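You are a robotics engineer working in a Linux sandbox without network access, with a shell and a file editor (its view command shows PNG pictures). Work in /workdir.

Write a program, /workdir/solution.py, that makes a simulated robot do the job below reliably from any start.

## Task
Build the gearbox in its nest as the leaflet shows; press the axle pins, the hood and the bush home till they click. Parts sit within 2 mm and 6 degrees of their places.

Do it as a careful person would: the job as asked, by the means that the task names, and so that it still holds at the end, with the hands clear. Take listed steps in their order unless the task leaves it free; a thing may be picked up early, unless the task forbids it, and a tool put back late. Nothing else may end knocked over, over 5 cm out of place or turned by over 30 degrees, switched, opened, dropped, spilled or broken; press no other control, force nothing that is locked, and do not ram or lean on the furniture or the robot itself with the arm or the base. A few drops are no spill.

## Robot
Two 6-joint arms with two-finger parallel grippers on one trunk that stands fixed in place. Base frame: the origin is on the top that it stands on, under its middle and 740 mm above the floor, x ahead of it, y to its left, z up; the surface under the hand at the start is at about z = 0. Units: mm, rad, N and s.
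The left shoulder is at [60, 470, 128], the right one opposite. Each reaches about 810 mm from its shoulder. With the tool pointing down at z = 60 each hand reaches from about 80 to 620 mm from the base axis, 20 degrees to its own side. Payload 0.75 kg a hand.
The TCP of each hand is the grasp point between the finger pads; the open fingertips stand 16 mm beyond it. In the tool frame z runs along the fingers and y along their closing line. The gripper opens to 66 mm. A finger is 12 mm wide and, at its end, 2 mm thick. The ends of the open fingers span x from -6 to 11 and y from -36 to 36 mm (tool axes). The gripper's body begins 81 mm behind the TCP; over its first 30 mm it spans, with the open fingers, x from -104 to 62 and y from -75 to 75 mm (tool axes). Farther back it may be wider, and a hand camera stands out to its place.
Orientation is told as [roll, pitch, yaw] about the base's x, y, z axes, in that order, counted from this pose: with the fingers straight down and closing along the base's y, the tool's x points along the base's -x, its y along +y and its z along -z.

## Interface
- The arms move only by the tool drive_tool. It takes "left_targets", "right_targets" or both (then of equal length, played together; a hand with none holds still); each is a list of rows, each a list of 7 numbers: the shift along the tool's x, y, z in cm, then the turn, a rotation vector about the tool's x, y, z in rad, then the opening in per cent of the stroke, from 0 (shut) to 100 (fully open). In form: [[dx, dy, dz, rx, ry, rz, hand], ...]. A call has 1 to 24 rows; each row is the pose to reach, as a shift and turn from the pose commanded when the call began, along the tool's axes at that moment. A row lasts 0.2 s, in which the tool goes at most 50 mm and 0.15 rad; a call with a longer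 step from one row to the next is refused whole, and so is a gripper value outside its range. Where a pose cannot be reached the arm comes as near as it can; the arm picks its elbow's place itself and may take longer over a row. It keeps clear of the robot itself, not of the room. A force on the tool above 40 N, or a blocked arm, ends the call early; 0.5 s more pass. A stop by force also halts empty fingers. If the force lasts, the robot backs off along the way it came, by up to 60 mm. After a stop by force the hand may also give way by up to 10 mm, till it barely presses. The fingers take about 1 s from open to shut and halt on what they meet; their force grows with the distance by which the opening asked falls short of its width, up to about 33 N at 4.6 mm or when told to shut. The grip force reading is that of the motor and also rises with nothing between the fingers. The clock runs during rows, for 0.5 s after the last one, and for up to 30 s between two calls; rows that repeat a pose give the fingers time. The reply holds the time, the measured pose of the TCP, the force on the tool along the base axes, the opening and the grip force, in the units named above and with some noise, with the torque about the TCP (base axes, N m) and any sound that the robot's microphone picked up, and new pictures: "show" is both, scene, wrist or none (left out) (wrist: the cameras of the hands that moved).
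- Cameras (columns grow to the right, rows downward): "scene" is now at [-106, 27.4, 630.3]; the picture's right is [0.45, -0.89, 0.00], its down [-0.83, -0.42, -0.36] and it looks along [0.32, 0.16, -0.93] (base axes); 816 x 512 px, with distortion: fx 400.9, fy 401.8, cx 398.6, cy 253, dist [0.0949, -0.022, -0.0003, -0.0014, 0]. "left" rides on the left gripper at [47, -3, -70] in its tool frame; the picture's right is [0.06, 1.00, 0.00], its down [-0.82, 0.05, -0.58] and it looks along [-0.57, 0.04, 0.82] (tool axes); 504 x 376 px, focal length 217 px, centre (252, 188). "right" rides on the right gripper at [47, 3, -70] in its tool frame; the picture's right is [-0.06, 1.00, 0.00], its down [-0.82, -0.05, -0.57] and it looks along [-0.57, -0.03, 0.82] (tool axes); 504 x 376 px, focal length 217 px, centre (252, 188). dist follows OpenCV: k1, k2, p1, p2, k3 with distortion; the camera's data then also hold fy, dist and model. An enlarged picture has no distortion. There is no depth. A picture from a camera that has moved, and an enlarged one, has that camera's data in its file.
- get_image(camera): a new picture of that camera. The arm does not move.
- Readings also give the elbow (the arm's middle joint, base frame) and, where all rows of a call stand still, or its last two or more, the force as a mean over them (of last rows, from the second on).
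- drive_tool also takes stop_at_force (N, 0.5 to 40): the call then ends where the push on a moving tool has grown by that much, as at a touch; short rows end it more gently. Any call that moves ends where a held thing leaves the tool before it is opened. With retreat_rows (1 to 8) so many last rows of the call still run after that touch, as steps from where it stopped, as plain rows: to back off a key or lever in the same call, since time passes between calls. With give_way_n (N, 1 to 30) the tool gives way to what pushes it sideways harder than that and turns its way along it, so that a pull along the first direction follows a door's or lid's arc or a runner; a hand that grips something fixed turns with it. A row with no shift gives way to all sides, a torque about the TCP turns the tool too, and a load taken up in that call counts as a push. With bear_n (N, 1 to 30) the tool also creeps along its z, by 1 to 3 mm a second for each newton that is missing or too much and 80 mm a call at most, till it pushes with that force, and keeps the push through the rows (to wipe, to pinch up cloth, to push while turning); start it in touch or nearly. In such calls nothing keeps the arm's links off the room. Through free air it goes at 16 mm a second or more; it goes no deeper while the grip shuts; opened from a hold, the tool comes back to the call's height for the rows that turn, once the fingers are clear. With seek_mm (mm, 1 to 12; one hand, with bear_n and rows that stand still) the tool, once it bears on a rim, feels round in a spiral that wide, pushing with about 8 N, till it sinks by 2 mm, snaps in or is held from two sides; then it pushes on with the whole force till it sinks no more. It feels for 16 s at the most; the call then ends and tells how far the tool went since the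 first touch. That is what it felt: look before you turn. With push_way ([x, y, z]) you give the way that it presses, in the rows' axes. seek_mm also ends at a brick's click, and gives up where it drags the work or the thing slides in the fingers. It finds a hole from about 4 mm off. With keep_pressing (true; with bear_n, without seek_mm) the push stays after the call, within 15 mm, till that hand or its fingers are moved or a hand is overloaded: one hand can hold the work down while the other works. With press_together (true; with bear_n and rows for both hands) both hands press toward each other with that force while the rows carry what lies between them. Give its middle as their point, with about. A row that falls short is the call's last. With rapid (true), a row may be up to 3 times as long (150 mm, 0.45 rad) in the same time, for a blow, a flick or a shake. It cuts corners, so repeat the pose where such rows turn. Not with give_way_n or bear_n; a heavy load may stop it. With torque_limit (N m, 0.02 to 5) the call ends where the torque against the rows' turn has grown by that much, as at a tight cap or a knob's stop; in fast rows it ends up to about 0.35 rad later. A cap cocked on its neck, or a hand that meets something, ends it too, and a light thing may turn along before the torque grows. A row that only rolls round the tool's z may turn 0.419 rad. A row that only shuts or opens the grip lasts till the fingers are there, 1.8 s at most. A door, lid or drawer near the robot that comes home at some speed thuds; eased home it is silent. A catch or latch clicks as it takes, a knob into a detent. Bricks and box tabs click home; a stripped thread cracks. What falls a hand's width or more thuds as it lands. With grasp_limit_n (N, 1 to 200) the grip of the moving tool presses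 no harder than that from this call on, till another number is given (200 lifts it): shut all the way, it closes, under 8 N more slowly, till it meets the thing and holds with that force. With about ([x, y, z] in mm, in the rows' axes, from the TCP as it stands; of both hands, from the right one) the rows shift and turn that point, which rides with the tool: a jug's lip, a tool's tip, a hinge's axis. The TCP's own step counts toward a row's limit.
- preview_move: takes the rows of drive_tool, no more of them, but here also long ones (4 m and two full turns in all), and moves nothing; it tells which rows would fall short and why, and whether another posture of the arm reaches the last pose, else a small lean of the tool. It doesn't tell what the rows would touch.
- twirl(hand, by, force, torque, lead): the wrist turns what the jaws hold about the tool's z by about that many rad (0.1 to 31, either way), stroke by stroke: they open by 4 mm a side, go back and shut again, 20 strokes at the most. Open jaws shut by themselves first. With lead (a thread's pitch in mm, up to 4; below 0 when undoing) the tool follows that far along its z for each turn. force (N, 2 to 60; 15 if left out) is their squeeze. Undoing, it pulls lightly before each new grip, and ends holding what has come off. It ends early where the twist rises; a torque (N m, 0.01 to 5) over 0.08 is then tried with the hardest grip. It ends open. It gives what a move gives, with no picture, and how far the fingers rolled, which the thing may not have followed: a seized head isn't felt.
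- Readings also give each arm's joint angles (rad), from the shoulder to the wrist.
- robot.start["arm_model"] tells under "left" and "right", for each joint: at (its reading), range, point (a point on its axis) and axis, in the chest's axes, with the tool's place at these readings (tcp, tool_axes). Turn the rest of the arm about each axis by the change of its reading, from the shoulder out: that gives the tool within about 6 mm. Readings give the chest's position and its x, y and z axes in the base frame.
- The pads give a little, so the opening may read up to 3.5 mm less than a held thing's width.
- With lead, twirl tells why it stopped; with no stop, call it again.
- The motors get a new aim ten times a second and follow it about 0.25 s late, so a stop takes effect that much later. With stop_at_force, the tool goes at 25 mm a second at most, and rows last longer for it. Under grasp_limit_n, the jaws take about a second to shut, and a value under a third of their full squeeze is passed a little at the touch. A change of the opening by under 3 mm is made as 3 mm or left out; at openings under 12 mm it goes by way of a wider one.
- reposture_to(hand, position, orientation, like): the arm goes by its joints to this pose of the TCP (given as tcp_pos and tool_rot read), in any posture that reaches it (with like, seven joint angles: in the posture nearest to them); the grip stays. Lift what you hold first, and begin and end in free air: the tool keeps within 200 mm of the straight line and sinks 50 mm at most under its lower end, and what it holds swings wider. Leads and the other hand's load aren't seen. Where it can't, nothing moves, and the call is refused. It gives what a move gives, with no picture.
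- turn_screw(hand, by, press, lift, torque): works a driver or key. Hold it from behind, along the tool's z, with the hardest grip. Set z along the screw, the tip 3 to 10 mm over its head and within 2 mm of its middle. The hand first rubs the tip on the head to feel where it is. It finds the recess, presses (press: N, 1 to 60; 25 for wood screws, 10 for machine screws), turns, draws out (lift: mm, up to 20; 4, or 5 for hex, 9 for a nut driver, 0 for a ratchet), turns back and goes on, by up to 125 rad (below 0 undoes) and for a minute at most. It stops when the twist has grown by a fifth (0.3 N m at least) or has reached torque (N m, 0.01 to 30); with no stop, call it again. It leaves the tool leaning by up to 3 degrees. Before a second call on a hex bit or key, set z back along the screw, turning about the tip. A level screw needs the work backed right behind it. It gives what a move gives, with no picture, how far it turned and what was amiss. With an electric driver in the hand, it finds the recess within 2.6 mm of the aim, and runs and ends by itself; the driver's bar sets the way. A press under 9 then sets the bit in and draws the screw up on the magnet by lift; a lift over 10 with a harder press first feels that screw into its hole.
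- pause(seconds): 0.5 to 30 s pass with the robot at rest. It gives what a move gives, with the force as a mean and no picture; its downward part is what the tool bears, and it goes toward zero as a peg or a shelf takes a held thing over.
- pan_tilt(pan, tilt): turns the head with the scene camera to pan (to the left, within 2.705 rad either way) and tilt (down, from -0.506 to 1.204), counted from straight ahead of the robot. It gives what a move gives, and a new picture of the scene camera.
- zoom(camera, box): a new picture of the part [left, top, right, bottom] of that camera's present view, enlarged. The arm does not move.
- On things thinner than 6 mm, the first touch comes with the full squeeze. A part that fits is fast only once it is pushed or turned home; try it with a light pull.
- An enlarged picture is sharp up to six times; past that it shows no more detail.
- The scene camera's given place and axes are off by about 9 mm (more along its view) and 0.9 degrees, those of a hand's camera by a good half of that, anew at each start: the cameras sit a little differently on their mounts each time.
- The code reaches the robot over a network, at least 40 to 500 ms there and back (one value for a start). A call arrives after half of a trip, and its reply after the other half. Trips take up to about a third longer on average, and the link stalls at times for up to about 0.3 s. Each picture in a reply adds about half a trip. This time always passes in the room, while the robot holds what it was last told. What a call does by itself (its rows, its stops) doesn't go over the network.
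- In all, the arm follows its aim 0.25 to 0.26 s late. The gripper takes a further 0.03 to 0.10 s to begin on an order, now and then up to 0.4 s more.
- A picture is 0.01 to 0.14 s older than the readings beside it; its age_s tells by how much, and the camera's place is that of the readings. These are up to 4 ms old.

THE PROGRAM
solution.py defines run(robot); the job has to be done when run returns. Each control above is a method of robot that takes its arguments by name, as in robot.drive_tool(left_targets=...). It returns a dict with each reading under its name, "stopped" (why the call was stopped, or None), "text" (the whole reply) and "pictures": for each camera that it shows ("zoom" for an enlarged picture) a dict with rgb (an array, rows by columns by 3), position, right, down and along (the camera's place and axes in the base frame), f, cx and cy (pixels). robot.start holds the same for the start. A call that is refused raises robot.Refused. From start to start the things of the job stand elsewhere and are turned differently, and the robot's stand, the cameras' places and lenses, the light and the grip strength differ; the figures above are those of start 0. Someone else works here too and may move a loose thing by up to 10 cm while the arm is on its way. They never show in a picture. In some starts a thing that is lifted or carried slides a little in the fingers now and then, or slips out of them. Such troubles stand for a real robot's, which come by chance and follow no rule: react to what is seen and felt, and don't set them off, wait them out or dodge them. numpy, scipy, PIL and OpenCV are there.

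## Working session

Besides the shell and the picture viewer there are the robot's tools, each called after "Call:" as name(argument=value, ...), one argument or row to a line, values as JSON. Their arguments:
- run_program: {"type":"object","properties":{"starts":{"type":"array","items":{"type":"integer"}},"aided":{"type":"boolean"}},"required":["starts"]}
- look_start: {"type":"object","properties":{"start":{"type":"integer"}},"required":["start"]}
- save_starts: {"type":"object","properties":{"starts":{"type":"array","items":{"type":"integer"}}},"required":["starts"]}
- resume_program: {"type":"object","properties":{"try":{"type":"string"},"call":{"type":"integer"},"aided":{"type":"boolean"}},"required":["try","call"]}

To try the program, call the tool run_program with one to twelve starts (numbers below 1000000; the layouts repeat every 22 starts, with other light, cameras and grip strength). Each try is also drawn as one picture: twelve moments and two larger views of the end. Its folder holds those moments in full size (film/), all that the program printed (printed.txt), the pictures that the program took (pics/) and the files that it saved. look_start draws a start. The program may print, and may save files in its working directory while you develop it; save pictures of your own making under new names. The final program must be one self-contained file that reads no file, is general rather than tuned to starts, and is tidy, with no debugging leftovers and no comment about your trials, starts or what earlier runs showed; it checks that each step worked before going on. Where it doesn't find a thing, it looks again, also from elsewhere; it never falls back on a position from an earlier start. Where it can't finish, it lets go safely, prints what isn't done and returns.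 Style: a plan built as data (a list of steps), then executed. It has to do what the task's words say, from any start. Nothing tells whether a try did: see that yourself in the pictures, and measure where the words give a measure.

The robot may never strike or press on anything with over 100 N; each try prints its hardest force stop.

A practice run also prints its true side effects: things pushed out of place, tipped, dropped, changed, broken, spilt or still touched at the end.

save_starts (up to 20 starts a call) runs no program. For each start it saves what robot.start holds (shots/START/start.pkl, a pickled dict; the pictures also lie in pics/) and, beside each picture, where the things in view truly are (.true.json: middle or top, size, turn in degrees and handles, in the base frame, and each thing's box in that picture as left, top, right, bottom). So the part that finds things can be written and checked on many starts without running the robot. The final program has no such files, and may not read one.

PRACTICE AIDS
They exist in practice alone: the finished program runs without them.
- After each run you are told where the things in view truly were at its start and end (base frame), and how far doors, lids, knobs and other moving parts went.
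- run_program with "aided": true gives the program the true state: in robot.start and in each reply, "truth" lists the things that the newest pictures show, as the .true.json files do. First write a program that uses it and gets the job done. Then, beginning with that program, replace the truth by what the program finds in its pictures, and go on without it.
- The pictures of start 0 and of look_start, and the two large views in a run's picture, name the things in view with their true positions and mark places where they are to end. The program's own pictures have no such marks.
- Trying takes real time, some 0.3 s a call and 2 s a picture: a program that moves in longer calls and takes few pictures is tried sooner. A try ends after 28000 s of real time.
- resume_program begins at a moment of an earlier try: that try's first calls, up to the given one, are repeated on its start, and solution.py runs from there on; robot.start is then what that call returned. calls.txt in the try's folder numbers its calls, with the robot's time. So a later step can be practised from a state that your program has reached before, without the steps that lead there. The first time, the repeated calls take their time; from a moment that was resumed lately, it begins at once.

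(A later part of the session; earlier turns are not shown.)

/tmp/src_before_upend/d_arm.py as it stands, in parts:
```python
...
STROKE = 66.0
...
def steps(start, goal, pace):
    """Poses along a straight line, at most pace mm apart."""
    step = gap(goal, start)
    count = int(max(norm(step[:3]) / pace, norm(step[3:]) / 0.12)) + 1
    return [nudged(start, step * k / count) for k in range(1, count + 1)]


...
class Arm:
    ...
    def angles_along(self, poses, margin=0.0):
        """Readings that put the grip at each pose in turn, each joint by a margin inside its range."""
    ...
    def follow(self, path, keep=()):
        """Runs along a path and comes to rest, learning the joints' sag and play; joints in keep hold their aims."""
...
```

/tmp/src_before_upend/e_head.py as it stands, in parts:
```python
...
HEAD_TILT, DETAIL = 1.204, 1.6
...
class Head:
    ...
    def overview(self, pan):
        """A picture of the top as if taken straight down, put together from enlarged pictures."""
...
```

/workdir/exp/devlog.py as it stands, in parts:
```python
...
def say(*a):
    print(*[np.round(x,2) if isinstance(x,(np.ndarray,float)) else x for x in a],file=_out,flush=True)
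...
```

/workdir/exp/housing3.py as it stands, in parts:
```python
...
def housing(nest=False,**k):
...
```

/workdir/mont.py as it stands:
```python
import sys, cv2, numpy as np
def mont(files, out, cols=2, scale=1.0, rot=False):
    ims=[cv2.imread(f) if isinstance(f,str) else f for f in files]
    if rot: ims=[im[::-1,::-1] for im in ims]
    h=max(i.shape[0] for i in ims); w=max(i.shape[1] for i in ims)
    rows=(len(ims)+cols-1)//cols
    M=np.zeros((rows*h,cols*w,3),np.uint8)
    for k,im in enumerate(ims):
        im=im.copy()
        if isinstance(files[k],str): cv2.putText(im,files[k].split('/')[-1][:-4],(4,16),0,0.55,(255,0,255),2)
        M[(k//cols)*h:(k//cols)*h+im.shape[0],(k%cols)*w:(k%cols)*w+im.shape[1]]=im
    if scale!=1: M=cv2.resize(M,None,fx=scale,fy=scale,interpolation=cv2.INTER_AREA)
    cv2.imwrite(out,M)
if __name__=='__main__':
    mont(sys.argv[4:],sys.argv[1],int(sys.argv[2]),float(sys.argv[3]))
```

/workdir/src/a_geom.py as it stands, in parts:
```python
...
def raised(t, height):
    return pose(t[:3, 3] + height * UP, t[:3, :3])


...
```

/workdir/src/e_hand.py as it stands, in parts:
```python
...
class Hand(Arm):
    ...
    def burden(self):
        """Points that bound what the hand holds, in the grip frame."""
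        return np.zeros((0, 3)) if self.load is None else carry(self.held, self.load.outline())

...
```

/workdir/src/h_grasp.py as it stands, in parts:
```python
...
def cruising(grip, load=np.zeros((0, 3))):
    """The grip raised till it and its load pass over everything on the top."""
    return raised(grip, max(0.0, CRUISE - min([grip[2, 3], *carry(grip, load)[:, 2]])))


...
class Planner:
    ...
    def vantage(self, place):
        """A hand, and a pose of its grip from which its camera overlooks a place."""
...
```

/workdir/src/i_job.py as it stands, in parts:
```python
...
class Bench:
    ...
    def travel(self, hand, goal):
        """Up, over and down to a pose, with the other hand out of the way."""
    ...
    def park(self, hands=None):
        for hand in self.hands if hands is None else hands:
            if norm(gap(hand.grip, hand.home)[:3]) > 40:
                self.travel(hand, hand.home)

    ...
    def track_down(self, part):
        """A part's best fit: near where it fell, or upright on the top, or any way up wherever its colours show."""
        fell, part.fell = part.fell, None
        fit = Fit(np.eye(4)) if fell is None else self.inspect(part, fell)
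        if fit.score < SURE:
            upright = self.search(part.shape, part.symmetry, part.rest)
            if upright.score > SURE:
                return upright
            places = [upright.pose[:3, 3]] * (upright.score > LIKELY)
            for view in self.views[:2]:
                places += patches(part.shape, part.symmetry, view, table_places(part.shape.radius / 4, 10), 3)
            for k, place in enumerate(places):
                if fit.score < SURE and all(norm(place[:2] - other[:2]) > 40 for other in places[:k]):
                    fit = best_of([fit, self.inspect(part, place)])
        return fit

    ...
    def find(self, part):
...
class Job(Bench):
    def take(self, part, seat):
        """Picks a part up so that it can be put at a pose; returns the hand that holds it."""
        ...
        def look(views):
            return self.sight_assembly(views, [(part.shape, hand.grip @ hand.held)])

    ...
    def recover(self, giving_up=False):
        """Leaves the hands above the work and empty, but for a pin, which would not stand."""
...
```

```bash
cd /workdir && cat > f <<'E'
#!/bin/bash
grep -v "settle\|creep\|  plan\|search\|other\|  nest\|  asm\|  hover\|  sunk\|  down\|  press\|  res " /workdir/runs/$1/out.txt | cut -c1-${W:-190}
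E
chmod +x f; ./f 032_start3 | sed -n '/put the red gear/,$p' | head -50; echo; ./f 032_start4 | sed -n '/DROP yellow/,$p' | head -24
```

```text
== put the red gear on its pin call 594 clock 797.8
  sight red gear [0.42 0.4  0.38] 0.85 0.61 [178.79 180.73  11.51] 0.23 [ 0.68 -0.73  0.46 -0.65 -0.58  0.97] pic 202
  again 0.84 [-0.29  0.16  0.08  0.04  0.16 -0.08] pic 205
  shut 10.4 13.0 [ 0.43 -0.44  0.01  0.12  0.02  0.09]
DROP red gear [131.49  67.51  62.84]
SETBACK the red gear slipped out of the fingers
   TRUTH red gear [194.0, 209.0, 10.0] tilt 180
  sight red gear [0.37 0.36 0.36] 0.81 0.52 [192.23 214.84   9.43] 0.23 [-0.73  1.64 -1.52  3.08 -0.19 -0.34] pic 225
  again 0.8 [-0.32 -0.04  0.13 -0.01  0.06 -0.02] pic 228
  shut 0.0 13.0 [ 0.72  0.04 -0.18  0.05 -0.04  0.25]
SETBACK the fingers missed the red gear
  inspect red gear [191.91 214.79  12.  ] 0.74 [192.44 214.91   8.23] tilt 179.61 pic 230
   TRUTH red gear [194.0, 209.0, 10.0] tilt 180
UPEND red gear left 40.75 width 31.9 leans [ 43.54 -54.43] tilts [179.61  81.72] [0.   0.   4.91]
  again 0.84 [-0.67  1.16 -0.85  0.25  0.09 -0.03] pic 232
  shut 28.4 31.9 [ 0.25 -0.33 -1.12 -0.1   0.25 -0.14]
  inspect red gear [236.18 -40.92  12.  ] 0.67 [236.07 -41.69   2.55] tilt 178.56 pic 234
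UPEND red gear left 42.43 width 31.99 leans [ 43.54 -54.43] tilts [178.56  80.59] [-0.    0.    0.67]
  again 0.32 [-1.26  1.01  1.84  0.18  2.91 -5.65] pic 236
  shut 0.0 31.99 [ 0.58 -0.53 -0.25  0.01 -0.22  0.07]
SETBACK the fingers missed the red gear
  inspect red gear [226.36 -53.32  12.  ] 0.68 [226.76 -49.55   3.53] tilt 179.6 pic 238
   TRUTH red gear [226.0, -55.0, 5.0] tilt 180
UPEND red gear right 42.3 width 31.88 leans [ 43.54 -54.43] tilts [179.6   82.24] [-1.12  0.29  1.76]
  again 0.43 [ 0.33 -1.96 -1.5  -2.79 -4.56  2.44] pic 240
  shut 28.4 31.88 [-0.63 -0.4   0.2  -0.7   0.4  -0.94]
SETBACK row 19 steps farther than a row can; nothing moved
  inspect red gear [231.96 -20.13  12.  ] 0.71 [235.97 -17.37   2.87] tilt 179.76 pic 242
   TRUTH red gear [235.0, -23.0, 5.0] tilt 180
UPEND red gear right 43.02 width 31.84 leans [ 43.54 -54.43] tilts [179.76  82.15] [-1.16  4.2   0.79]
  again 0.45 [ 0.72 -2.36 -0.53 -4.24 -3.3   2.12] pic 244
  shut 28.4 31.84 [ 0.26  0.45  0.63  0.4   0.16 -0.05]
  inspect red gear [236.18  -3.26  12.  ] 0.71 [237.13   2.45   3.12] tilt 179.78 pic 246
   TRUTH red gear [236.0, -3.0, 5.0] tilt 180
UPEND red gear right 42.71 width 31.99 leans [ 43.54 -54.43] tilts [179.78  82.12] [-0.03 -0.11  0.67]
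  again 0.24 [ 0.6  -0.55 -1.48 -1.27 -1.48 -2.64] pic 248
SETBACK the red gear has moved
  inspect red gear [232.94   6.62  12.  ] 0.74 [236.04   2.79   3.  ] tilt 179.65 pic 250
   TRUTH red gear [236.0, -3.0, 5.0] tilt 180
UPEND red gear right 42.7 width 31.99 leans [ 43.54 -54.43] tilts [179.65  81.92] [-0.09  0.05  0.67]
  again 0.22 [ 2.57 -1.25  2.23 -2.06 -5.3  -1.85] pic 252
SETBACK the red gear has moved
  inspect red gear [231.87   7.    12.  ] 0.71 [236.18   3.12   3.14] tilt 179.86 pic 254
   TRUTH red gear [236.0, -3.0, 5.0] tilt 180
UPEND red gear right 42.85 width 31.9 leans [-54.43  43.54] tilts [179.86  81.88] [ 0.35 -0.61  0.73]
  again 0.74 [-1.72 -1.37  0.96  0.39  0.45  0.43] pic 256
  shut 28.0 31.9 [-0.43 -0.99  0.38  0.31 -0.32  1.19]
SETBACK row 8 steps farther than a row can; nothing moved
SETBACK row 7 steps farther than a row can; nothing moved
SETBACK row 7 steps farther than a row can; nothing moved

DROP yellow gear [145.58 122.94  62.65]
SETBACK the yellow gear slipped out of the fingers
  inspect yellow gear [120.28 137.9   12.  ] 0.8 [118.95 135.2    9.35] tilt 178.64 pic 145
   TRUTH yellow gear [123.0, 134.0, 10.0] tilt 180
UPEND yellow gear left 42.26 width 29.87 leans [-54.41  43.54] tilts [178.64  82.17] [ 0.02 -0.04  4.91]
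  again 0.5 [ 2.64 -4.23 -0.69 -0.21 -1.59 -6.35] pic 147
  shut 26.1 29.87 [ 0.14  0.33 -0.73 -0.11 -0.22 -0.19]
  inspect yellow gear [172.76   3.57  12.  ] 0.24 [171.17   1.98  13.62] tilt 93.52 pic 149
  inspect yellow gear [172.76  19.35  12.  ] 0.24 [174.65  28.23   7.53] tilt 87.7 pic 150
  inspect yellow gear [176.7  -12.22  12.  ] 0.34 [173.55  -9.54  18.98] tilt 84.05 pic 151
   TRUTH yellow gear [231.0, -29.0, 14.0] tilt 90
UPEND yellow gear right 7.77 width 29.99 leans [-32.66  32.66] tilts [84.05 18.73] [ 0.   -0.    4.91]
  again 0.17 [-7.14  0.52  3.58 -0.35 -0.57  2.87] pic 153
SETBACK the yellow gear has moved
  inspect yellow gear [170.54  53.57  12.  ] 0.31 [168.83  55.86   4.59] tilt 91.83 pic 155
  inspect yellow gear [170.54  37.79  12.  ] 0.33 [170.18  33.33  12.42] tilt 89.11 pic 156
  inspect yellow gear [170.54  18.06  12.  ] 0.25 [171.44  15.74  16.61] tilt 97.13 pic 157
   TRUTH yellow gear [231.0, -29.0, 14.0] tilt 90
UPEND yellow gear right 11.64 width 30.0 leans [-32.5   43.54] tilts [89.11 12.91] [ 3.2  -0.86 -0.09]
  again 0.11 [ 1.41  0.88 -1.26  0.16 -0.41  0.46] pic 159
SETBACK the yellow gear has moved
  inspect yellow gear [171.15  41.21  12.  ] 0.33 [171.58  36.38  18.78] tilt 92.1 pic 161
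  inspect yellow gear [171.15  17.53  12.  ] 0.26 [169.72  24.79  21.7 ] tilt 89.26 pic 162
  inspect yellow gear [171.15  -2.2   12.  ] 0.25 [169.98   3.24   9.06] tilt 91.01 pic 163
```

```bash
cd /workdir && ./f 032_start11 | grep -A14 "^DROP motor\|^DROP bush" | head -60; ./f 032_start11 | grep "!" | grep -v "snap\|click"
```

```text
DROP motor [176.99 -19.53  64.83]
SETBACK the motor slipped out of the fingers
  inspect motor [156.51 -45.    12.  ] 0.44 [161.83 -67.07 -29.38] tilt 102.27 pic 103
   TRUTH worm motor [212.0, -16.0, 8.0] tilt 0
   TRUTH motor driver board [21.0, -283.0, 10.0] tilt 12
SETBACK no hand can take the motor as it lies
  inspect motor [161.78 -43.96  12.  ] 0.37 [151.86 -37.86  -2.21] tilt 67.0 pic 105
  inspect motor [131.03 -56.25  12.  ] 0.29 [134.73 -60.98  13.68] tilt 102.94 pic 106
  inspect motor [204.83 -13.21  12.  ] 0.43 [205.74 -11.73   7.36] tilt 0.91 pic 107
   TRUTH worm motor [212.0, -16.0, 8.0] tilt 0
   TRUTH motor driver board [21.0, -283.0, 10.0] tilt 12
  sight motor [0.46 0.46 0.46] 0.75 0.56 [200.66 -19.55   0.43] 0.64 [-0.48 -1.08  0.93 -0.39 -0.13 -0.09] pic 108
  again 0.72 [ 0.37  0.12 -0.06  0.06 -0.17  0.03] pic 111
  shut 18.6 20.0 [-0.26  0.41  0.59  0.14  0.06  0.32]
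  held 0.66 703 [ 0.16 -0.14 -0.07  0.11  0.03 -1.14] pic 113
--
DROP bush [ 160.91 -156.92   67.08]
SETBACK the bush slipped out of the fingers
  inspect bush [ 218.82 -170.26   12.  ] 0.28 [ 231.45 -166.78    4.57] tilt 103.24 pic 197
  inspect bush [ 98.63 -46.74  12.  ] 0.32 [ 98.14 -40.82   9.26] tilt 49.73 pic 198
  inspect bush [148.71 -46.74  12.  ] 0.33 [147.07 -67.46  37.61] tilt 51.27 pic 199
UPEND bush right 3.17 width 25.0 leans [ 21.76 -21.77] tilts [51.27  7.7 ] [0.  0.  5.5]
  again 0.11 [-0.22  0.9   1.3   6.07 -0.73  1.02] pic 201
SETBACK the bush has moved
  inspect bush [113.65 -48.38  12.  ] 0.44 [107.34 -47.87  10.87] tilt 58.81 pic 203
UPEND bush right 27.92 width 25.0 leans [-10.87 -54.43] tilts [58.81 15.22] [ 0.   -1.77  9.36]
  again 0.43 [ 1.5   0.32 -2.46 -0.05  0.59 -0.13] pic 205
   ! 718 drive_tool stopped in row 3 (right hand): the force on the tool passed its limit at 49 N (the readings are from after the None []
  shut 0.0 25.0 [ -0.02 -13.11   5.25   0.7    0.93  -0.42]
SETBACK the fingers missed the bush
  inspect bush [ 98.81 -45.57  12.  ] 0.43 [ 97.33 -46.62   6.92] tilt 65.95 pic 207
   ! 718 drive_tool stopped in row 3 (right hand): the force on the tool passed its limit at 49 N (the readings are from after the None []
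   ! 777 drive_tool stopped in row 3 (right hand): the force on the tool passed its limit at 46 N (the readings are from after the None []
```

```bash
cd /workdir && ./f 032_start15 | grep -A22 "^DROP bush" | cut -c1-170; cat exp/show.py; cat exp/fallen.py; ./r exp/show.py 032_start11 196 o197 o198 o199 102 o103
```

```text
DROP bush [ 221.43 -120.86   65.36]
SETBACK the bush slipped out of the fingers
  inspect bush [ 221.42 -137.52   12.  ] 0.28 [ 232.97 -145.27   -4.78] tilt 19.45 pic 219
  inspect bush [161.32 -47.38  12.  ] 0.32 [162.79 -41.83  11.84] tilt 98.46 pic 220
  inspect bush [127.93 -50.71  12.  ] 0.41 [131.   -50.3    9.38] tilt 60.57 pic 221
   TRUTH output bush [230.0, -147.0, 6.0] tilt 0
UPEND bush right 34.33 width 25.0 leans [  0.   -43.54] tilts [60.57 16.95] [ 0.72 -2.69  3.63]
  again 0.56 [-3.39  0.71 -3.15 -2.34 -0.47 -0.37] pic 223
   ! 703 drive_tool stopped in row 5 (right hand): the force on the tool passed its limit at 48 N (the readings are from after the None []
   ! 705 drive_tool stopped in row 3 (right hand): the force on the tool passed its limit at 49 N (the readings are from after the None []
  shut 0.0 25.0 [ 10.99 -14.22   4.97  -0.34   1.27  -1.23]
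SETBACK the fingers missed the bush
  inspect bush [154.34 -47.7   12.  ] 0.43 [156.38 -50.14   8.2 ] tilt 64.04 pic 225
   TRUTH output bush [230.0, -147.0, 6.0] tilt 0
UPEND bush right 41.85 width 25.0 leans [-21.75 -54.43] tilts [64.04 31.36] [ 0.   -0.22  2.51]
  again 0.37 [ 0.47  3.39  0.67 10.69 -0.49  1.83] pic 227
   ! 725 drive_tool stopped in row 3 (right hand): the force on the tool passed its limit at 51 N (the readings are from after the None []
  shut 19.9 25.0 [-0.33 -5.29 -0.87  0.01 -0.84  0.18]
SETBACK the fingers missed the bush
  inspect bush [106.78 -48.36  12.  ] 0.37 [106.05 -47.13  26.97] tilt 65.49 pic 229
  inspect bush [153.52 -48.36  12.  ] 0.37 [156.55 -47.04   5.8 ] tilt 113.72 pic 230
  inspect bush [126.81 -48.36  12.  ] 0.45 [119.94 -49.4    7.15] tilt 64.96 pic 231
   TRUTH output bush [230.0, -147.0, 6.0] tilt 0
from dev import *
# usage: show.py run n1 n2 ...  (prefix o = with overlay of the fit that used it)
d=glob.glob('runs/*'+sys.argv[1])[-1] if not sys.argv[1].startswith('runs') else sys.argv[1]
d=sorted(glob.glob('runs/*'+sys.argv[1]))[-1]
P=pickle.load(open(d+'/pics.pkl','rb')); F=pickle.load(open(d+'/fits.pkl','rb')); parts=make_parts()
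SH={n:p.shape for n,p in parts.items()}; SH.update(nest=NEST,rack=RACK,assembly=parts['housing'].shape)
ims=[]
for a in sys.argv[2:]:
    n=int(a.lstrip('o')); v=pic(d,n); items=[]
    if a[0]=='o':
        for f in F:
            if n in [k for k,_ in f['views']]: items=[(SH[k],T) for k,T in f['items']]
    im=overlay(v,items,1,0.65,pitch=4)
    if im.shape[1]>600: im=cv2.resize(im,None,fx=504/im.shape[1],fy=504/im.shape[1],interpolation=cv2.INTER_AREA)
    cv2.putText(im,a,(4,16),0,0.55,(255,0,255),2); ims.append(im)
mont(ims,'v/a.png',3 if len(ims)>4 else 2)
from dev import *
parts=make_parts(); ims=[]
CASES=[('028_start104',218,'red gear',(122,49)),('028_start104',278,'red gear',(122,49)),('025_start90',140,'motor',(207,10)),('025_start90',176,'motor',(207,10)),('028_start100',66,'output gear',(89,90)),('028_start100',70,'output gear',(89,90))]
for d,n,name,xy in CASES:
    d='runs/'+d; p=parts[name]; views=[pic(d,n),pic(d,n+1)]; t0=time.time()
    places=np.r_[xy,12]+lattice(np.eye(3)[:2],(60,60),(p.shape.radius/4,)*2)
    found=patches(p.shape,p.symmetry,views[0],places,3); t1=time.time()
    f=spot_fallen(p.shape,p.symmetry,found[0],views)
    print(name,np.array(found).round(0).tolist(),'fit',round(f.score,2),round(f.edges,2),carry(f.pose,p.shape.middle),'tilt %.0f'%np.degrees(tilt_of(f.pose)),'t %.1f %.1f'%(t1-t0,time.time()-t1))
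    ims.append(overlay(views[1],[(p.shape,f.pose)],1,0.65,pitch=4))
mont(ims,'v/a.png',3)
```

View /workdir/v/a.png

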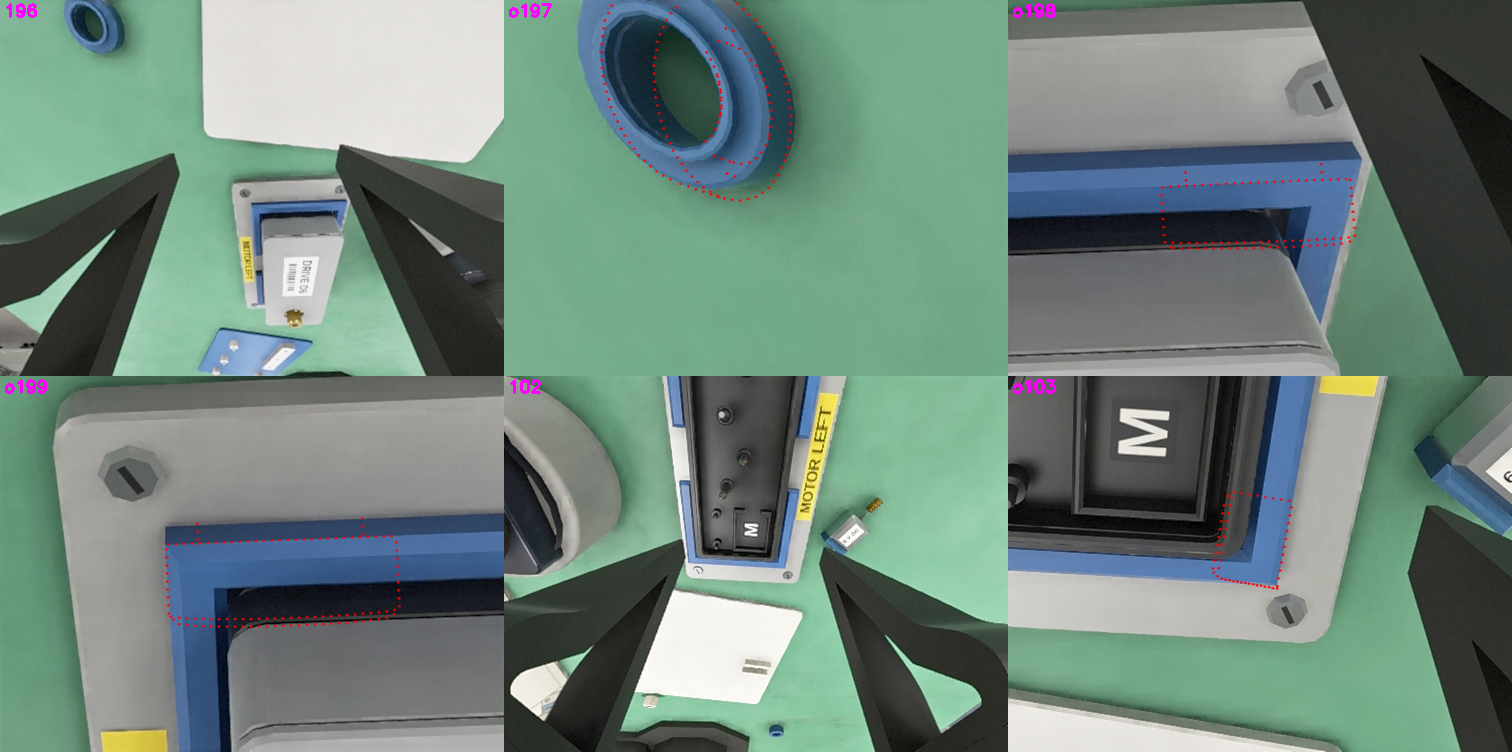

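```bash
cd /workdir && cat > /tmp/q.py <<'E'
from dev import *
L=pickle.load(open('runs/032_start3/log.pkl','rb'))
st=pickle.load(open('shots/0/start.pkl','rb'))
print(np.array(st['arm_model']['right']['range']).T, np.array(st['arm_model']['right']['axis']))
for i in list(range(len(L)-14,len(L))):
    l=L[i]; r=l['r']
    if l['call']=='drive_tool': print(i,len(list(l['args'].values())[0]),list(l['args'])[0][0],np.array(r['right_joint angles']),np.array(r['right_tcp_pos']),r['right_opening'])
for i in range(610,700):
    l=L[i]; r=l['r']
    if l['call']=='drive_tool' and 'left_targets' in l['args'] and abs(r['left_tool_rot'][0])+abs(r['left_tool_rot'][1])>0.5: print(i,np.array(r['left_joint angles']),np.array(r['left_tcp_pos']),r['left_opening'],np.array(r['left_wrist_force']))
E
./r /tmp/q.py | head -60
```

```text
[[-3.05 -1.82  0.    0.03 -3.05 -1.83 -3.05]
 [ 3.05  1.22  0.    3.11  3.05  2.2   3.05]] [[ 0.    0.    1.  ]
 [-0.89  0.45  0.  ]
 [ 0.    0.    0.  ]
 [-0.89  0.45  0.  ]
 [ 0.44  0.87  0.24]
 [-0.89  0.45  0.  ]
 [-0.01 -0.01 -1.  ]]
786 16 l [ 0.62 -0.23  0.    1.85 -0.02  1.52  0.  ] [ 297.7 -304.8  219.3] 41.0
789 18 r [ 1.11  0.3   0.    2.25  2.52  0.41 -2.76] [227.  -28.9  31.3] 41.0
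792 3 r [ 1.11  0.3   0.    2.25  2.49  0.43 -2.74] [223.6 -26.1  34.1] 41.0
793 6 r [ 1.12  0.37  0.    2.19  2.49  0.43 -2.73] [227.1 -10.3  22.6] 41.0
794 3 r [ 1.12  0.37  0.    2.19  2.55  0.44 -2.78] [228.5  -8.7  24.8] 41.0
795 3 r [ 1.13  0.37  0.    2.19  2.56  0.44 -2.79] [227.4  -8.2  24.8] 41.0
796 3 r [ 1.13  0.37  0.    2.19  2.58  0.43 -2.8 ] [226.5  -7.3  24.9] 41.0
797 3 r [ 1.13  0.37  0.    2.18  2.59  0.42 -2.81] [227.9  -8.5  23.5] 41.0
798 1 r [ 1.13  0.37  0.    2.18  2.59  0.42 -2.81] [227.7  -8.1  24.1] 28.0
799 6 r [ 1.14  0.33  0.    2.18  2.54  0.39 -2.77] [226.9  -7.7  38.7] 28.0
661 [1.   0.55 0.   1.62 0.19 1.7  0.06] [204.3 178.2  37. ] 41.0 [ 1.7 -3.  -0.5]
664 [1.   0.54 0.   1.65 0.19 1.68 0.06] [200.1 180.7  34.9] 41.0 [ 1.8 -2.  -1.6]
665 [1.01 0.53 0.   1.72 0.19 1.62 0.06] [191.  190.1  22.8] 41.0 [ 2.  -2.9 -0.7]
666 [1.01 0.53 0.   1.72 0.19 1.62 0.05] [191.3 190.7  21.6] 41.0 [ 6.4 -8.6  3.1]
667 [1.01 0.53 0.   1.72 0.19 1.62 0.05] [191.  191.   21.4] 40.8 [  8.4 -11.5   3.9]
668 [1.01 0.53 0.   1.72 0.19 1.62 0.05] [190.9 191.5  21.7] 41.0 [ 1.3 -1.7 -0.2]
669 [1.01 0.53 0.   1.72 0.19 1.62 0.05] [191.  191.4  21.3] 40.8 [-1.5  4.1  1. ]
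670 [1.01 0.53 0.   1.72 0.2  1.62 0.05] [190.9 191.3  21.4] 28.4 [ 2.4 -2.6  1.3]
671 [1.01 0.51 0.   1.72 0.19 1.64 0.06] [190.2 192.4  32.3] 28.4 [ 1.4 -1.7 -0.7]
672 [ 1.04  0.26  0.    2.04  1.81  0.38 -2.05] [255.5  -3.5  90.5] 28.4 [ 0.2 -2.2  3.4]
673 [ 1.04  0.37  0.    2.07  2.12  0.41 -2.37] [258.1  -4.2  45.6] 28.4 [ 0.8  0.5 -0.2]
674 [ 1.04  0.38  0.    2.07  2.15  0.43 -2.39] [256.4  -5.4  41.6] 28.4 [-0.4 -1.3 -2. ]
675 [ 1.04  0.39  0.    2.07  2.15  0.43 -2.4 ] [255.9  -4.9  36.7] 28.4 [-2.4  2.2  3.4]
676 [ 1.04  0.39  0.    2.07  2.15  0.43 -2.39] [256.1  -4.6  36.5] 28.4 [ 1.4 -2.8 -2.3]
677 [ 1.04  0.39  0.    2.07  2.15  0.43 -2.4 ] [256.3  -4.8  36.8] 36.4 [ 1.4 -2.  -1.3]
678 [ 1.02  0.32  0.    2.12  2.09  0.44 -2.34] [256.   12.7  52.1] 36.4 [ 0.5  0.1 -1.4]
679 [ 1.02  0.3   0.    2.12  2.05  0.42 -2.29] [256.3  11.5  63.1] 36.4 [ 2.2 -3.2  0.4]
680 [ 1.02  0.24  0.    2.1   1.9   0.41 -2.13] [254.1  10.8  86.6] 36.4 [ 0.8 -1.5 -0.8]
689 [0.9  0.7  0.   1.35 0.95 1.16 1.25] [273.5 -35.   50.8] 41.4 [-4.2  5.1  0.5]
692 [0.89 0.75 0.   1.25 0.95 1.28 1.23] [272.7 -34.8  54. ] 41.4 [ 2.4 -2.4 -0.7]
693 [0.89 0.77 0.   1.23 0.95 1.3  1.23] [270.7 -37.4  54.2] 41.4 [-2.4  3.1  0.8]
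694 [0.91 0.79 0.   1.24 0.97 1.26 1.22] [260.1 -45.7  38.9] 41.4 [-0.7  1.1 -0.2]
695 [0.91 0.79 0.   1.24 0.97 1.27 1.22] [260.3 -45.5  39.3] 0.0 [-6.9  7.3 -0.2]
696 [0.91 0.79 0.   1.24 0.97 1.27 1.22] [260.4 -45.7  39.4] 41.0 [ 1.5 -2.7 -0.7]
697 [0.88 0.78 0.   1.22 0.95 1.3  1.23] [272.9 -37.2  50.4] 41.0 [  8.7 -10.6  -1.5]
698 [0.89 0.73 0.   1.19 0.94 1.36 1.29] [271.5 -37.2  86.5] 41.0 [-0.1 -0.3 -1.9]
```

```bash
cd /workdir && cat > exp/collect.py <<'E'

def _collect(job):
    rs=np.random.RandomState(int(abs(job.robot.start['right_tcp_pos'][0]*1000))%9973); fell={}
    for name in ['pin 1','motor','driver board','white gear','yellow gear','red gear','output gear','bush','pin 2']:
        part=job.parts[name]
        try:
            job.recover()
            if part.pose is None: job.find(part)
            hand=job.take(part,job.housing@part.seat); goal=raised(hand.grasp.seat,20)
            load=hand.burden(); start,above=cruising(hand.grip,load),cruising(goal,load)
            route=job.room.route(hand,start,above,hand.opening,load); k=int(len(route)*rs.uniform(0.2,0.9))+1
            path=hand.angles_along(steps(hand.grip,start,14)+route[:k+2]); job.views=[]
            hand.follow(path[:-3]); hand.jaws=min(66,hand.grasp.width+12); hand.follow(path[-3:])
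        except (Setback,job.robot.Refused) as e: say('SETBACK',e); fell[name]=part.fell; part.pose=None
    job.recover(); job.park()
    heads=[job.head.overview(p) for p in (0.55,-0.55)]
    truth={}
    for p in (0.55,-0.55,0.0):
        for t in job.robot.robot.pan_tilt(pan=p,tilt=HEAD_TILT).get('truth',[]): truth[t['name'],tuple(np.round(np.array(t['centre'])/4))]=t
    cases=[]
    for t in truth.values():
        if any(w in t['name'] for w in ('parts board','leaflet','hood','housing','nest')): continue
        if 'pin' in t['name'] and t['tilt']<20: continue
        try:
            job.park(); place=np.array(t['centre'],float); v=job.planner.vantage(place+np.r_[rs.randn(2)*6,0]); v.hand.jaws=STROKE
            job.travel(v.hand,v.pick); a=v.hand.look(); n=[p for p in job.parts.values() if p.name.split()[0] in t['name']][0]
            cases.append((t,a.n,v.hand.look(place+np.r_[rs.randn(2)*3,0],70).n)); say('CASE',t['name'],t['centre'],t['tilt'],a.n)
        except Exception as e: say('FAIL',t['name'],e)
    pickle.dump(dict(cases=cases,heads=[h.n for h in heads],nest=job.nest,housing=job.housing,rack=job.rack,slots=job.slots,hood=job.parts['hood'].pose,fell=fell,leaflet=job.room.leaflet,truth=list(truth.values())),open('cases.pkl','wb'))
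    job.park()
PLAN=PLAN[:4]+[('collect',_collect),PLAN[-1]]
ATTEMPTS=3
E
sed -i 's/places = \[upright.pose\[:3, 3\]\] \* (upright.score > LIKELY)/places = [upright.pose[:3, 3]] * int(upright.score > LIKELY)/' src/i_job.py
./build exp/devlog.py exp/collect.py && echo ok
```

```text
ok
```

Call:
run_program(
  starts=[3,4,11,15,17,20],
  aided=true,
)

```text
start 3: the program ran to its end; ended at 421 s after 308 calls; force stops 0; side effects: none; picture: runs/033_start3/film.png
truly, at the start (base frame, mm): gear housing middle [64.0, -153.0, 20.0], turned -16.0 degrees; white gear middle [179.0, 237.0, 18.0], turned 89.0 degrees; yellow gear middle [180.0, 297.0, 18.0], turned 89.0 degrees; red gear middle [179.0, 177.0, 18.0], turned 89.0 degrees; output gear middle [235.0, 41.0, 10.0], turned -130.0 degrees; worm motor middle [265.0, -186.0, 8.0], turned -15.0 degrees; motor driver board middle [179.0, -360.0, 7.0], turned 15.0 degrees; gearbox hood middle [-48.0, 186.0, 10.0], turned 37.0 degrees; output bush middle [306.0, -284.0, 6.0], turned -47.0 degrees; gear parts board middle [134.0, 237.0, 9.0], turned 89.0 degrees; housing parts board middle [100.0, -220.0, 6.0], turned 85.0 degrees
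truly, at the end (base frame, mm): 
The gearbox is built.

start 4: the program ran to its end; ended at 480 s after 321 calls; force stops 0; side effects: none; picture: runs/033_start4/film.png
truly, at the start (base frame, mm): gear housing middle [31.0, -176.0, 20.0], turned 164.0 degrees; white gear middle [167.0, 213.0, 18.0], turned 82.0 degrees; yellow gear middle [175.0, 272.0, 18.0], turned 82.0 degrees; red gear middle [158.0, 154.0, 18.0], turned 82.0 degrees; output gear middle [256.0, 102.0, 10.0], turned -34.0 degrees; worm motor middle [223.0, 34.0, 8.0], turned -54.0 degrees; motor driver board middle [309.0, -34.0, 7.0], turned -85.0 degrees; gearbox hood middle [-116.0, 233.0, 10.0], turned 89.0 degrees; output bush middle [278.0, -271.0, 6.0], turned -48.0 degrees; housing parts board middle [122.0, -181.0, 6.0], turned 93.0 degrees; gear parts board middle [122.0, 219.0, 9.0], turned 82.0 degrees
truly, at the end (base frame, mm): 
The gearbox is built.

start 11: the program ran to its end; ended at 455 s after 328 calls; force stops 0; side effects: gearbox bush on the floor; picture: runs/033_start11/film.png
truly, at the start (base frame, mm): gear housing middle [66.0, -155.0, 20.0], turned 177.0 degrees; white gear middle [227.0, 272.0, 18.0], turned 68.0 degrees; yellow gear middle [249.0, 327.0, 18.0], turned 68.0 degrees; red gear middle [205.0, 216.0, 18.0], turned 68.0 degrees; output gear middle [253.0, 121.0, 10.0], turned 6.0 degrees; worm motor middle [234.0, -17.0, 8.0], turned 49.0 degrees; motor driver board middle [21.0, -283.0, 10.0], turned -148.0 degrees; gearbox hood middle [-17.0, 235.0, 10.0], turned -4.0 degrees; output bush middle [204.0, -385.0, 6.0], turned -171.0 degrees; gear parts board middle [185.0, 289.0, 9.0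], turned 68.0 degrees; housing parts board middle [87.0, -188.0, 6.0], turned 81.0 degrees
truly, at the end (base frame, mm): gear housing middle [130.0, 20.0, 23.0], turned 90.0 degrees; white gear middle [150.0, 123.0, 9.0], turned 52.0 degrees; yellow gear middle [270.0, 320.0, 10.0], turned 60.0 degrees; red gear middle [165.0, 149.0, 5.0], turned 36.0 degrees; output gear middle [224.0, 94.0, 10.0], turned -16.0 degrees; worm motor middle [209.0, -21.0, 8.0], turned 56.0 degrees; motor driver board middle [93.0, -86.0, 13.0], turned 125.0 degrees; gearbox hood middle [-17.0, 235.0, 10.0], turned -4.0 degrees; gear parts board middle [186.0, 288.0, 9.0], turned 68.0 degrees; housing parts board middle [87.0, -188.0, 6.0], turned 81.0 degrees
The gearbox is built.

start 15: the program ran to its end; ended at 440 s after 348 calls; force stops 0; side effects: none; picture: runs/033_start15/film.png
truly, at the start (base frame, mm): gear housing middle [10.0, -187.0, 19.0], turned 70.0 degrees; white gear middle [283.0, 233.0, 18.0], turned 73.0 degrees; yellow gear middle [301.0, 290.0, 18.0], turned 73.0 degrees; red gear middle [265.0, 176.0, 18.0], turned 73.0 degrees; output gear middle [74.0, 126.0, 10.0], turned -152.0 degrees; worm motor middle [316.0, -139.0, 8.0], turned -60.0 degrees; motor driver board middle [284.0, -301.0, 7.0], turned -53.0 degrees; gearbox hood middle [-35.0, 200.0, 10.0], turned -66.0 degrees; output bush middle [263.0, -214.0, 6.0], turned 123.0 degrees; gear parts board middle [240.0, 246.0, 9.0], turned 73.0 degrees; housing parts board middle [107.0, -195.0, 6.0], turned 87.0 degrees
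truly, at the end (base frame, mm): gear housing middle [130.0, 20.0, 23.0], turned 90.0 degrees; white gear middle [248.0, 97.0, 5.0], turned 39.0 degrees; yellow gear middle [245.0, 204.0, 10.0], turned 58.0 degrees; red gear middle [258.0, 123.0, 5.0], turned 15.0 degrees; output gear middle [61.0, 128.0, 11.0], turned -103.0 degrees; worm motor middle [265.0, -91.0, 8.0], turned -17.0 degrees; motor driver board middle [194.0, -132.0, 12.0], turned -84.0 degrees; axle pin middle [163.0, 121.0, 12.0], turned 65.0 degrees; axle pin middle [188.0, 120.0, 2.0], turned -43.0 degrees; gearbox hood middle [-35.0, 200.0, 10.0], turned -66.0 degrees; output bush middle [191.0, 10.0, 9.0], turned 157.0 degrees; gear parts board middle [240.0, 247.0, 9.0], turned 73.0 degrees; housing parts board middle [107.0, -195.0, 6.0], turned 87.0 degrees
The gearbox is built.

start 17: the program ran to its end; ended at 472 s after 307 calls; force stops 0; side effects: none; picture: runs/033_start17/film.png
truly, at the start (base frame, mm): gear housing middle [352.0, -164.0, 15.0], turned -15.0 degrees; white gear middle [171.0, 262.0, 18.0], turned 82.0 degrees; yellow gear middle [179.0, 322.0, 18.0], turned 82.0 degrees; red gear middle [163.0, 203.0, 18.0], turned 82.0 degrees; output gear middle [45.0, 293.0, 13.0], turned -123.0 degrees; worm motor middle [190.0, -288.0, 12.0], turned 77.0 degrees; motor driver board middle [295.0, -47.0, 7.0], turned 158.0 degrees; gearbox hood middle [-128.0, 216.0, 10.0], turned -161.0 degrees; output bush middle [279.0, 91.0, 6.0], turned -68.0 degrees; housing parts board middle [102.0, -221.0, 6.0], turned 118.0 degrees; gear parts board middle [126.0, 268.0, 9.0], turned 82.0 degrees
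truly, at the end (base frame, mm): 
The gearbox is built.

start 20: the program ran to its end; ended at 507 s after 294 calls; force stops 0; side effects: none; picture: runs/033_start20/film.png
truly, at the start (base frame, mm): gear housing middle [11.0, -246.0, 20.0], turned -116.0 degrees; white gear middle [147.0, 237.0, 18.0], turned 97.0 degrees; yellow gear middle [140.0, 296.0, 18.0], turned 97.0 degrees; red gear middle [155.0, 177.0, 18.0], turned 97.0 degrees; output gear middle [262.0, 207.0, 10.0], turned 110.0 degrees; worm motor middle [317.0, -186.0, 8.0], turned 2.0 degrees; motor driver board middle [37.0, -124.0, 12.0], turned 20.0 degrees; gearbox hood middle [-114.0, 218.0, 10.0], turned 19.0 degrees; output bush middle [283.0, 99.0, 6.0], turned -25.0 degrees; gear parts board middle [103.0, 231.0, 9.0], turned 97.0 degrees; housing parts board middle [82.0, -203.0, 6.0], turned 84.0 degrees
truly, at the end (base frame, mm): 
The gearbox is built.
```

```bash
cd /workdir && for s in 3 4 11 15 17 20; do echo "== $s"; grep "CASE\|FAIL" runs/033_start$s/out.txt | cut -c1-90 | sed 's/CASE //' | tr '\n' ';'; echo; grep SETBACK runs/033_start$s/out.txt | grep -v slipped; done
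```

```text
== 3

== 4

== 11
white gear [150.0, 123.0, 9.0] 22 126;yellow gear [270.0, 320.0, 10.0] 0 128;red gear [165.0, 149.0, 5.0] 0 130;output gear [224.0, 94.0, 10.0] 0 132;worm motor [209.0, -21.0, 8.0] 0 134;motor driver board [93.0, -86.0, 13.0] 7 136;FAIL output bush 'NoneType' object has no attribute 'hand';
== 15
white gear [248.0, 97.0, 5.0] 0 132;yellow gear [245.0, 204.0, 10.0] 0 134;red gear [258.0, 123.0, 5.0] 0 136;output gear [61.0, 128.0, 11.0] 126 138;worm motor [265.0, -91.0, 8.0] 0 140;motor driver board [194.0, -132.0, 12.0] 0 142;axle pin [188.0, 120.0, 2.0] 90 144;output bush [191.0, 10.0, 9.0] 31 146;
== 17

== 20

SETBACK the red gear is not where it was
```

```bash
cd /workdir && tail -5 runs/033_start3/out.txt | cut -c1-200; python3 - <<'E'
import pickle
c=pickle.load(open('/workdir/runs/033_start3/cases.pkl','rb')); print(c['truth'], c['fell'])
c=pickle.load(open('/workdir/runs/033_start15/cases.pkl','rb')); print(c['truth'][0], c['fell'])
E
./f 033_start20 | grep -B3 -A3 "red gear is not"; ./r exp/show.py 033_start3 $(python3 -c "
import pickle
print(*pickle.load(open('/workdir/runs/033_start3/cases.pkl','rb'))['heads'])")
```

```text
     other 0.01 [0.54 0.05 1.02 0.57 1.47 0.01]
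  held 0.75 70 [ 0.9   0.    0.1   0.4   0.88 -0.  ] pic 109
SETBACK the pin 2 slipped out of the fingers
== take the hands away call 305 clock 407.2
== end call 305 cpu 73.63
[] {'pin 1': array([117.04311737,  39.11768323,  56.8200029 ]), 'motor': array([173.88412886, -66.56111157,  57.1325439 ]), 'driver board': array([ 139.16696868, -132.47738141,   56.0738364 ]), 'white gear': array([146.6361161 , 126.52236401,  58.33072062]), 'yellow gear': array([132.1969022 ,  25.31241105,  57.47311979]), 'red gear': array([122.04867224,  47.00412762,  59.58368596]), 'output gear': array([130.99876415,  70.71692993,  58.62945227]), 'bush': array([ 231.69519614, -129.89300416,   54.9566907 ]), 'pin 2': array([129.99671404,  28.36535724,  56.60320049])}
{'name': 'gear housing', 'centre': [130.0, 20.0, 23.0], 'size': [132.0, 58.0, 29.0], 'yaw': 90.0, 'tilt': 0, 'foot_top_z': [8.0, 37.0]} {'pin 1': array([139.63058459,  51.62190759,  55.669437  ]), 'motor': array([216.0008273 , -70.62580436,  57.2176217 ]), 'driver board': array([132.28794695, -47.04410955,  56.36336901]), 'white gear': array([138.02699875,  31.2108393 ,  57.57408264]), 'yellow gear': array([204.62279555, 134.51070273,  56.90522427]), 'red gear': array([122.68173627,  41.78481469,  54.85648365]), 'output gear': array([130.04362184,  65.60371886,  57.74291793]), 'bush': array([143.14916198,  39.61614708,  56.21071218]), 'pin 2': array([133.91666856,  25.31408159,  56.19070932])}
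  shut 10.1 13.0 [ 0.53 -0.85  0.51  0.17 -0.07 -0.12]
SETBACK the yellow gear slipped out of the fingers
  sight red gear [0.27 0.27 0.26] 0.33 0.21 [155.19 169.99  22.15] 27.61 [-5.41 -4.53  9.5  -8.47 27.28  4.35] pic 90
SETBACK the red gear is not where it was
  sight output gear [0.5 0.5 0.5] 0.76 0.62 [268.97 201.97   1.03] 0.29 [ 3.91 -0.77 -3.16 -0.6  -1.4   0.39] pic 92
  again 0.77 [ 0.27  0.73  0.55 -0.06 -0.07  0.05] pic 95
  shut 13.0 14.0 [ 0.2  -0.35  0.11  0.26  0.01  0.1 ]
```

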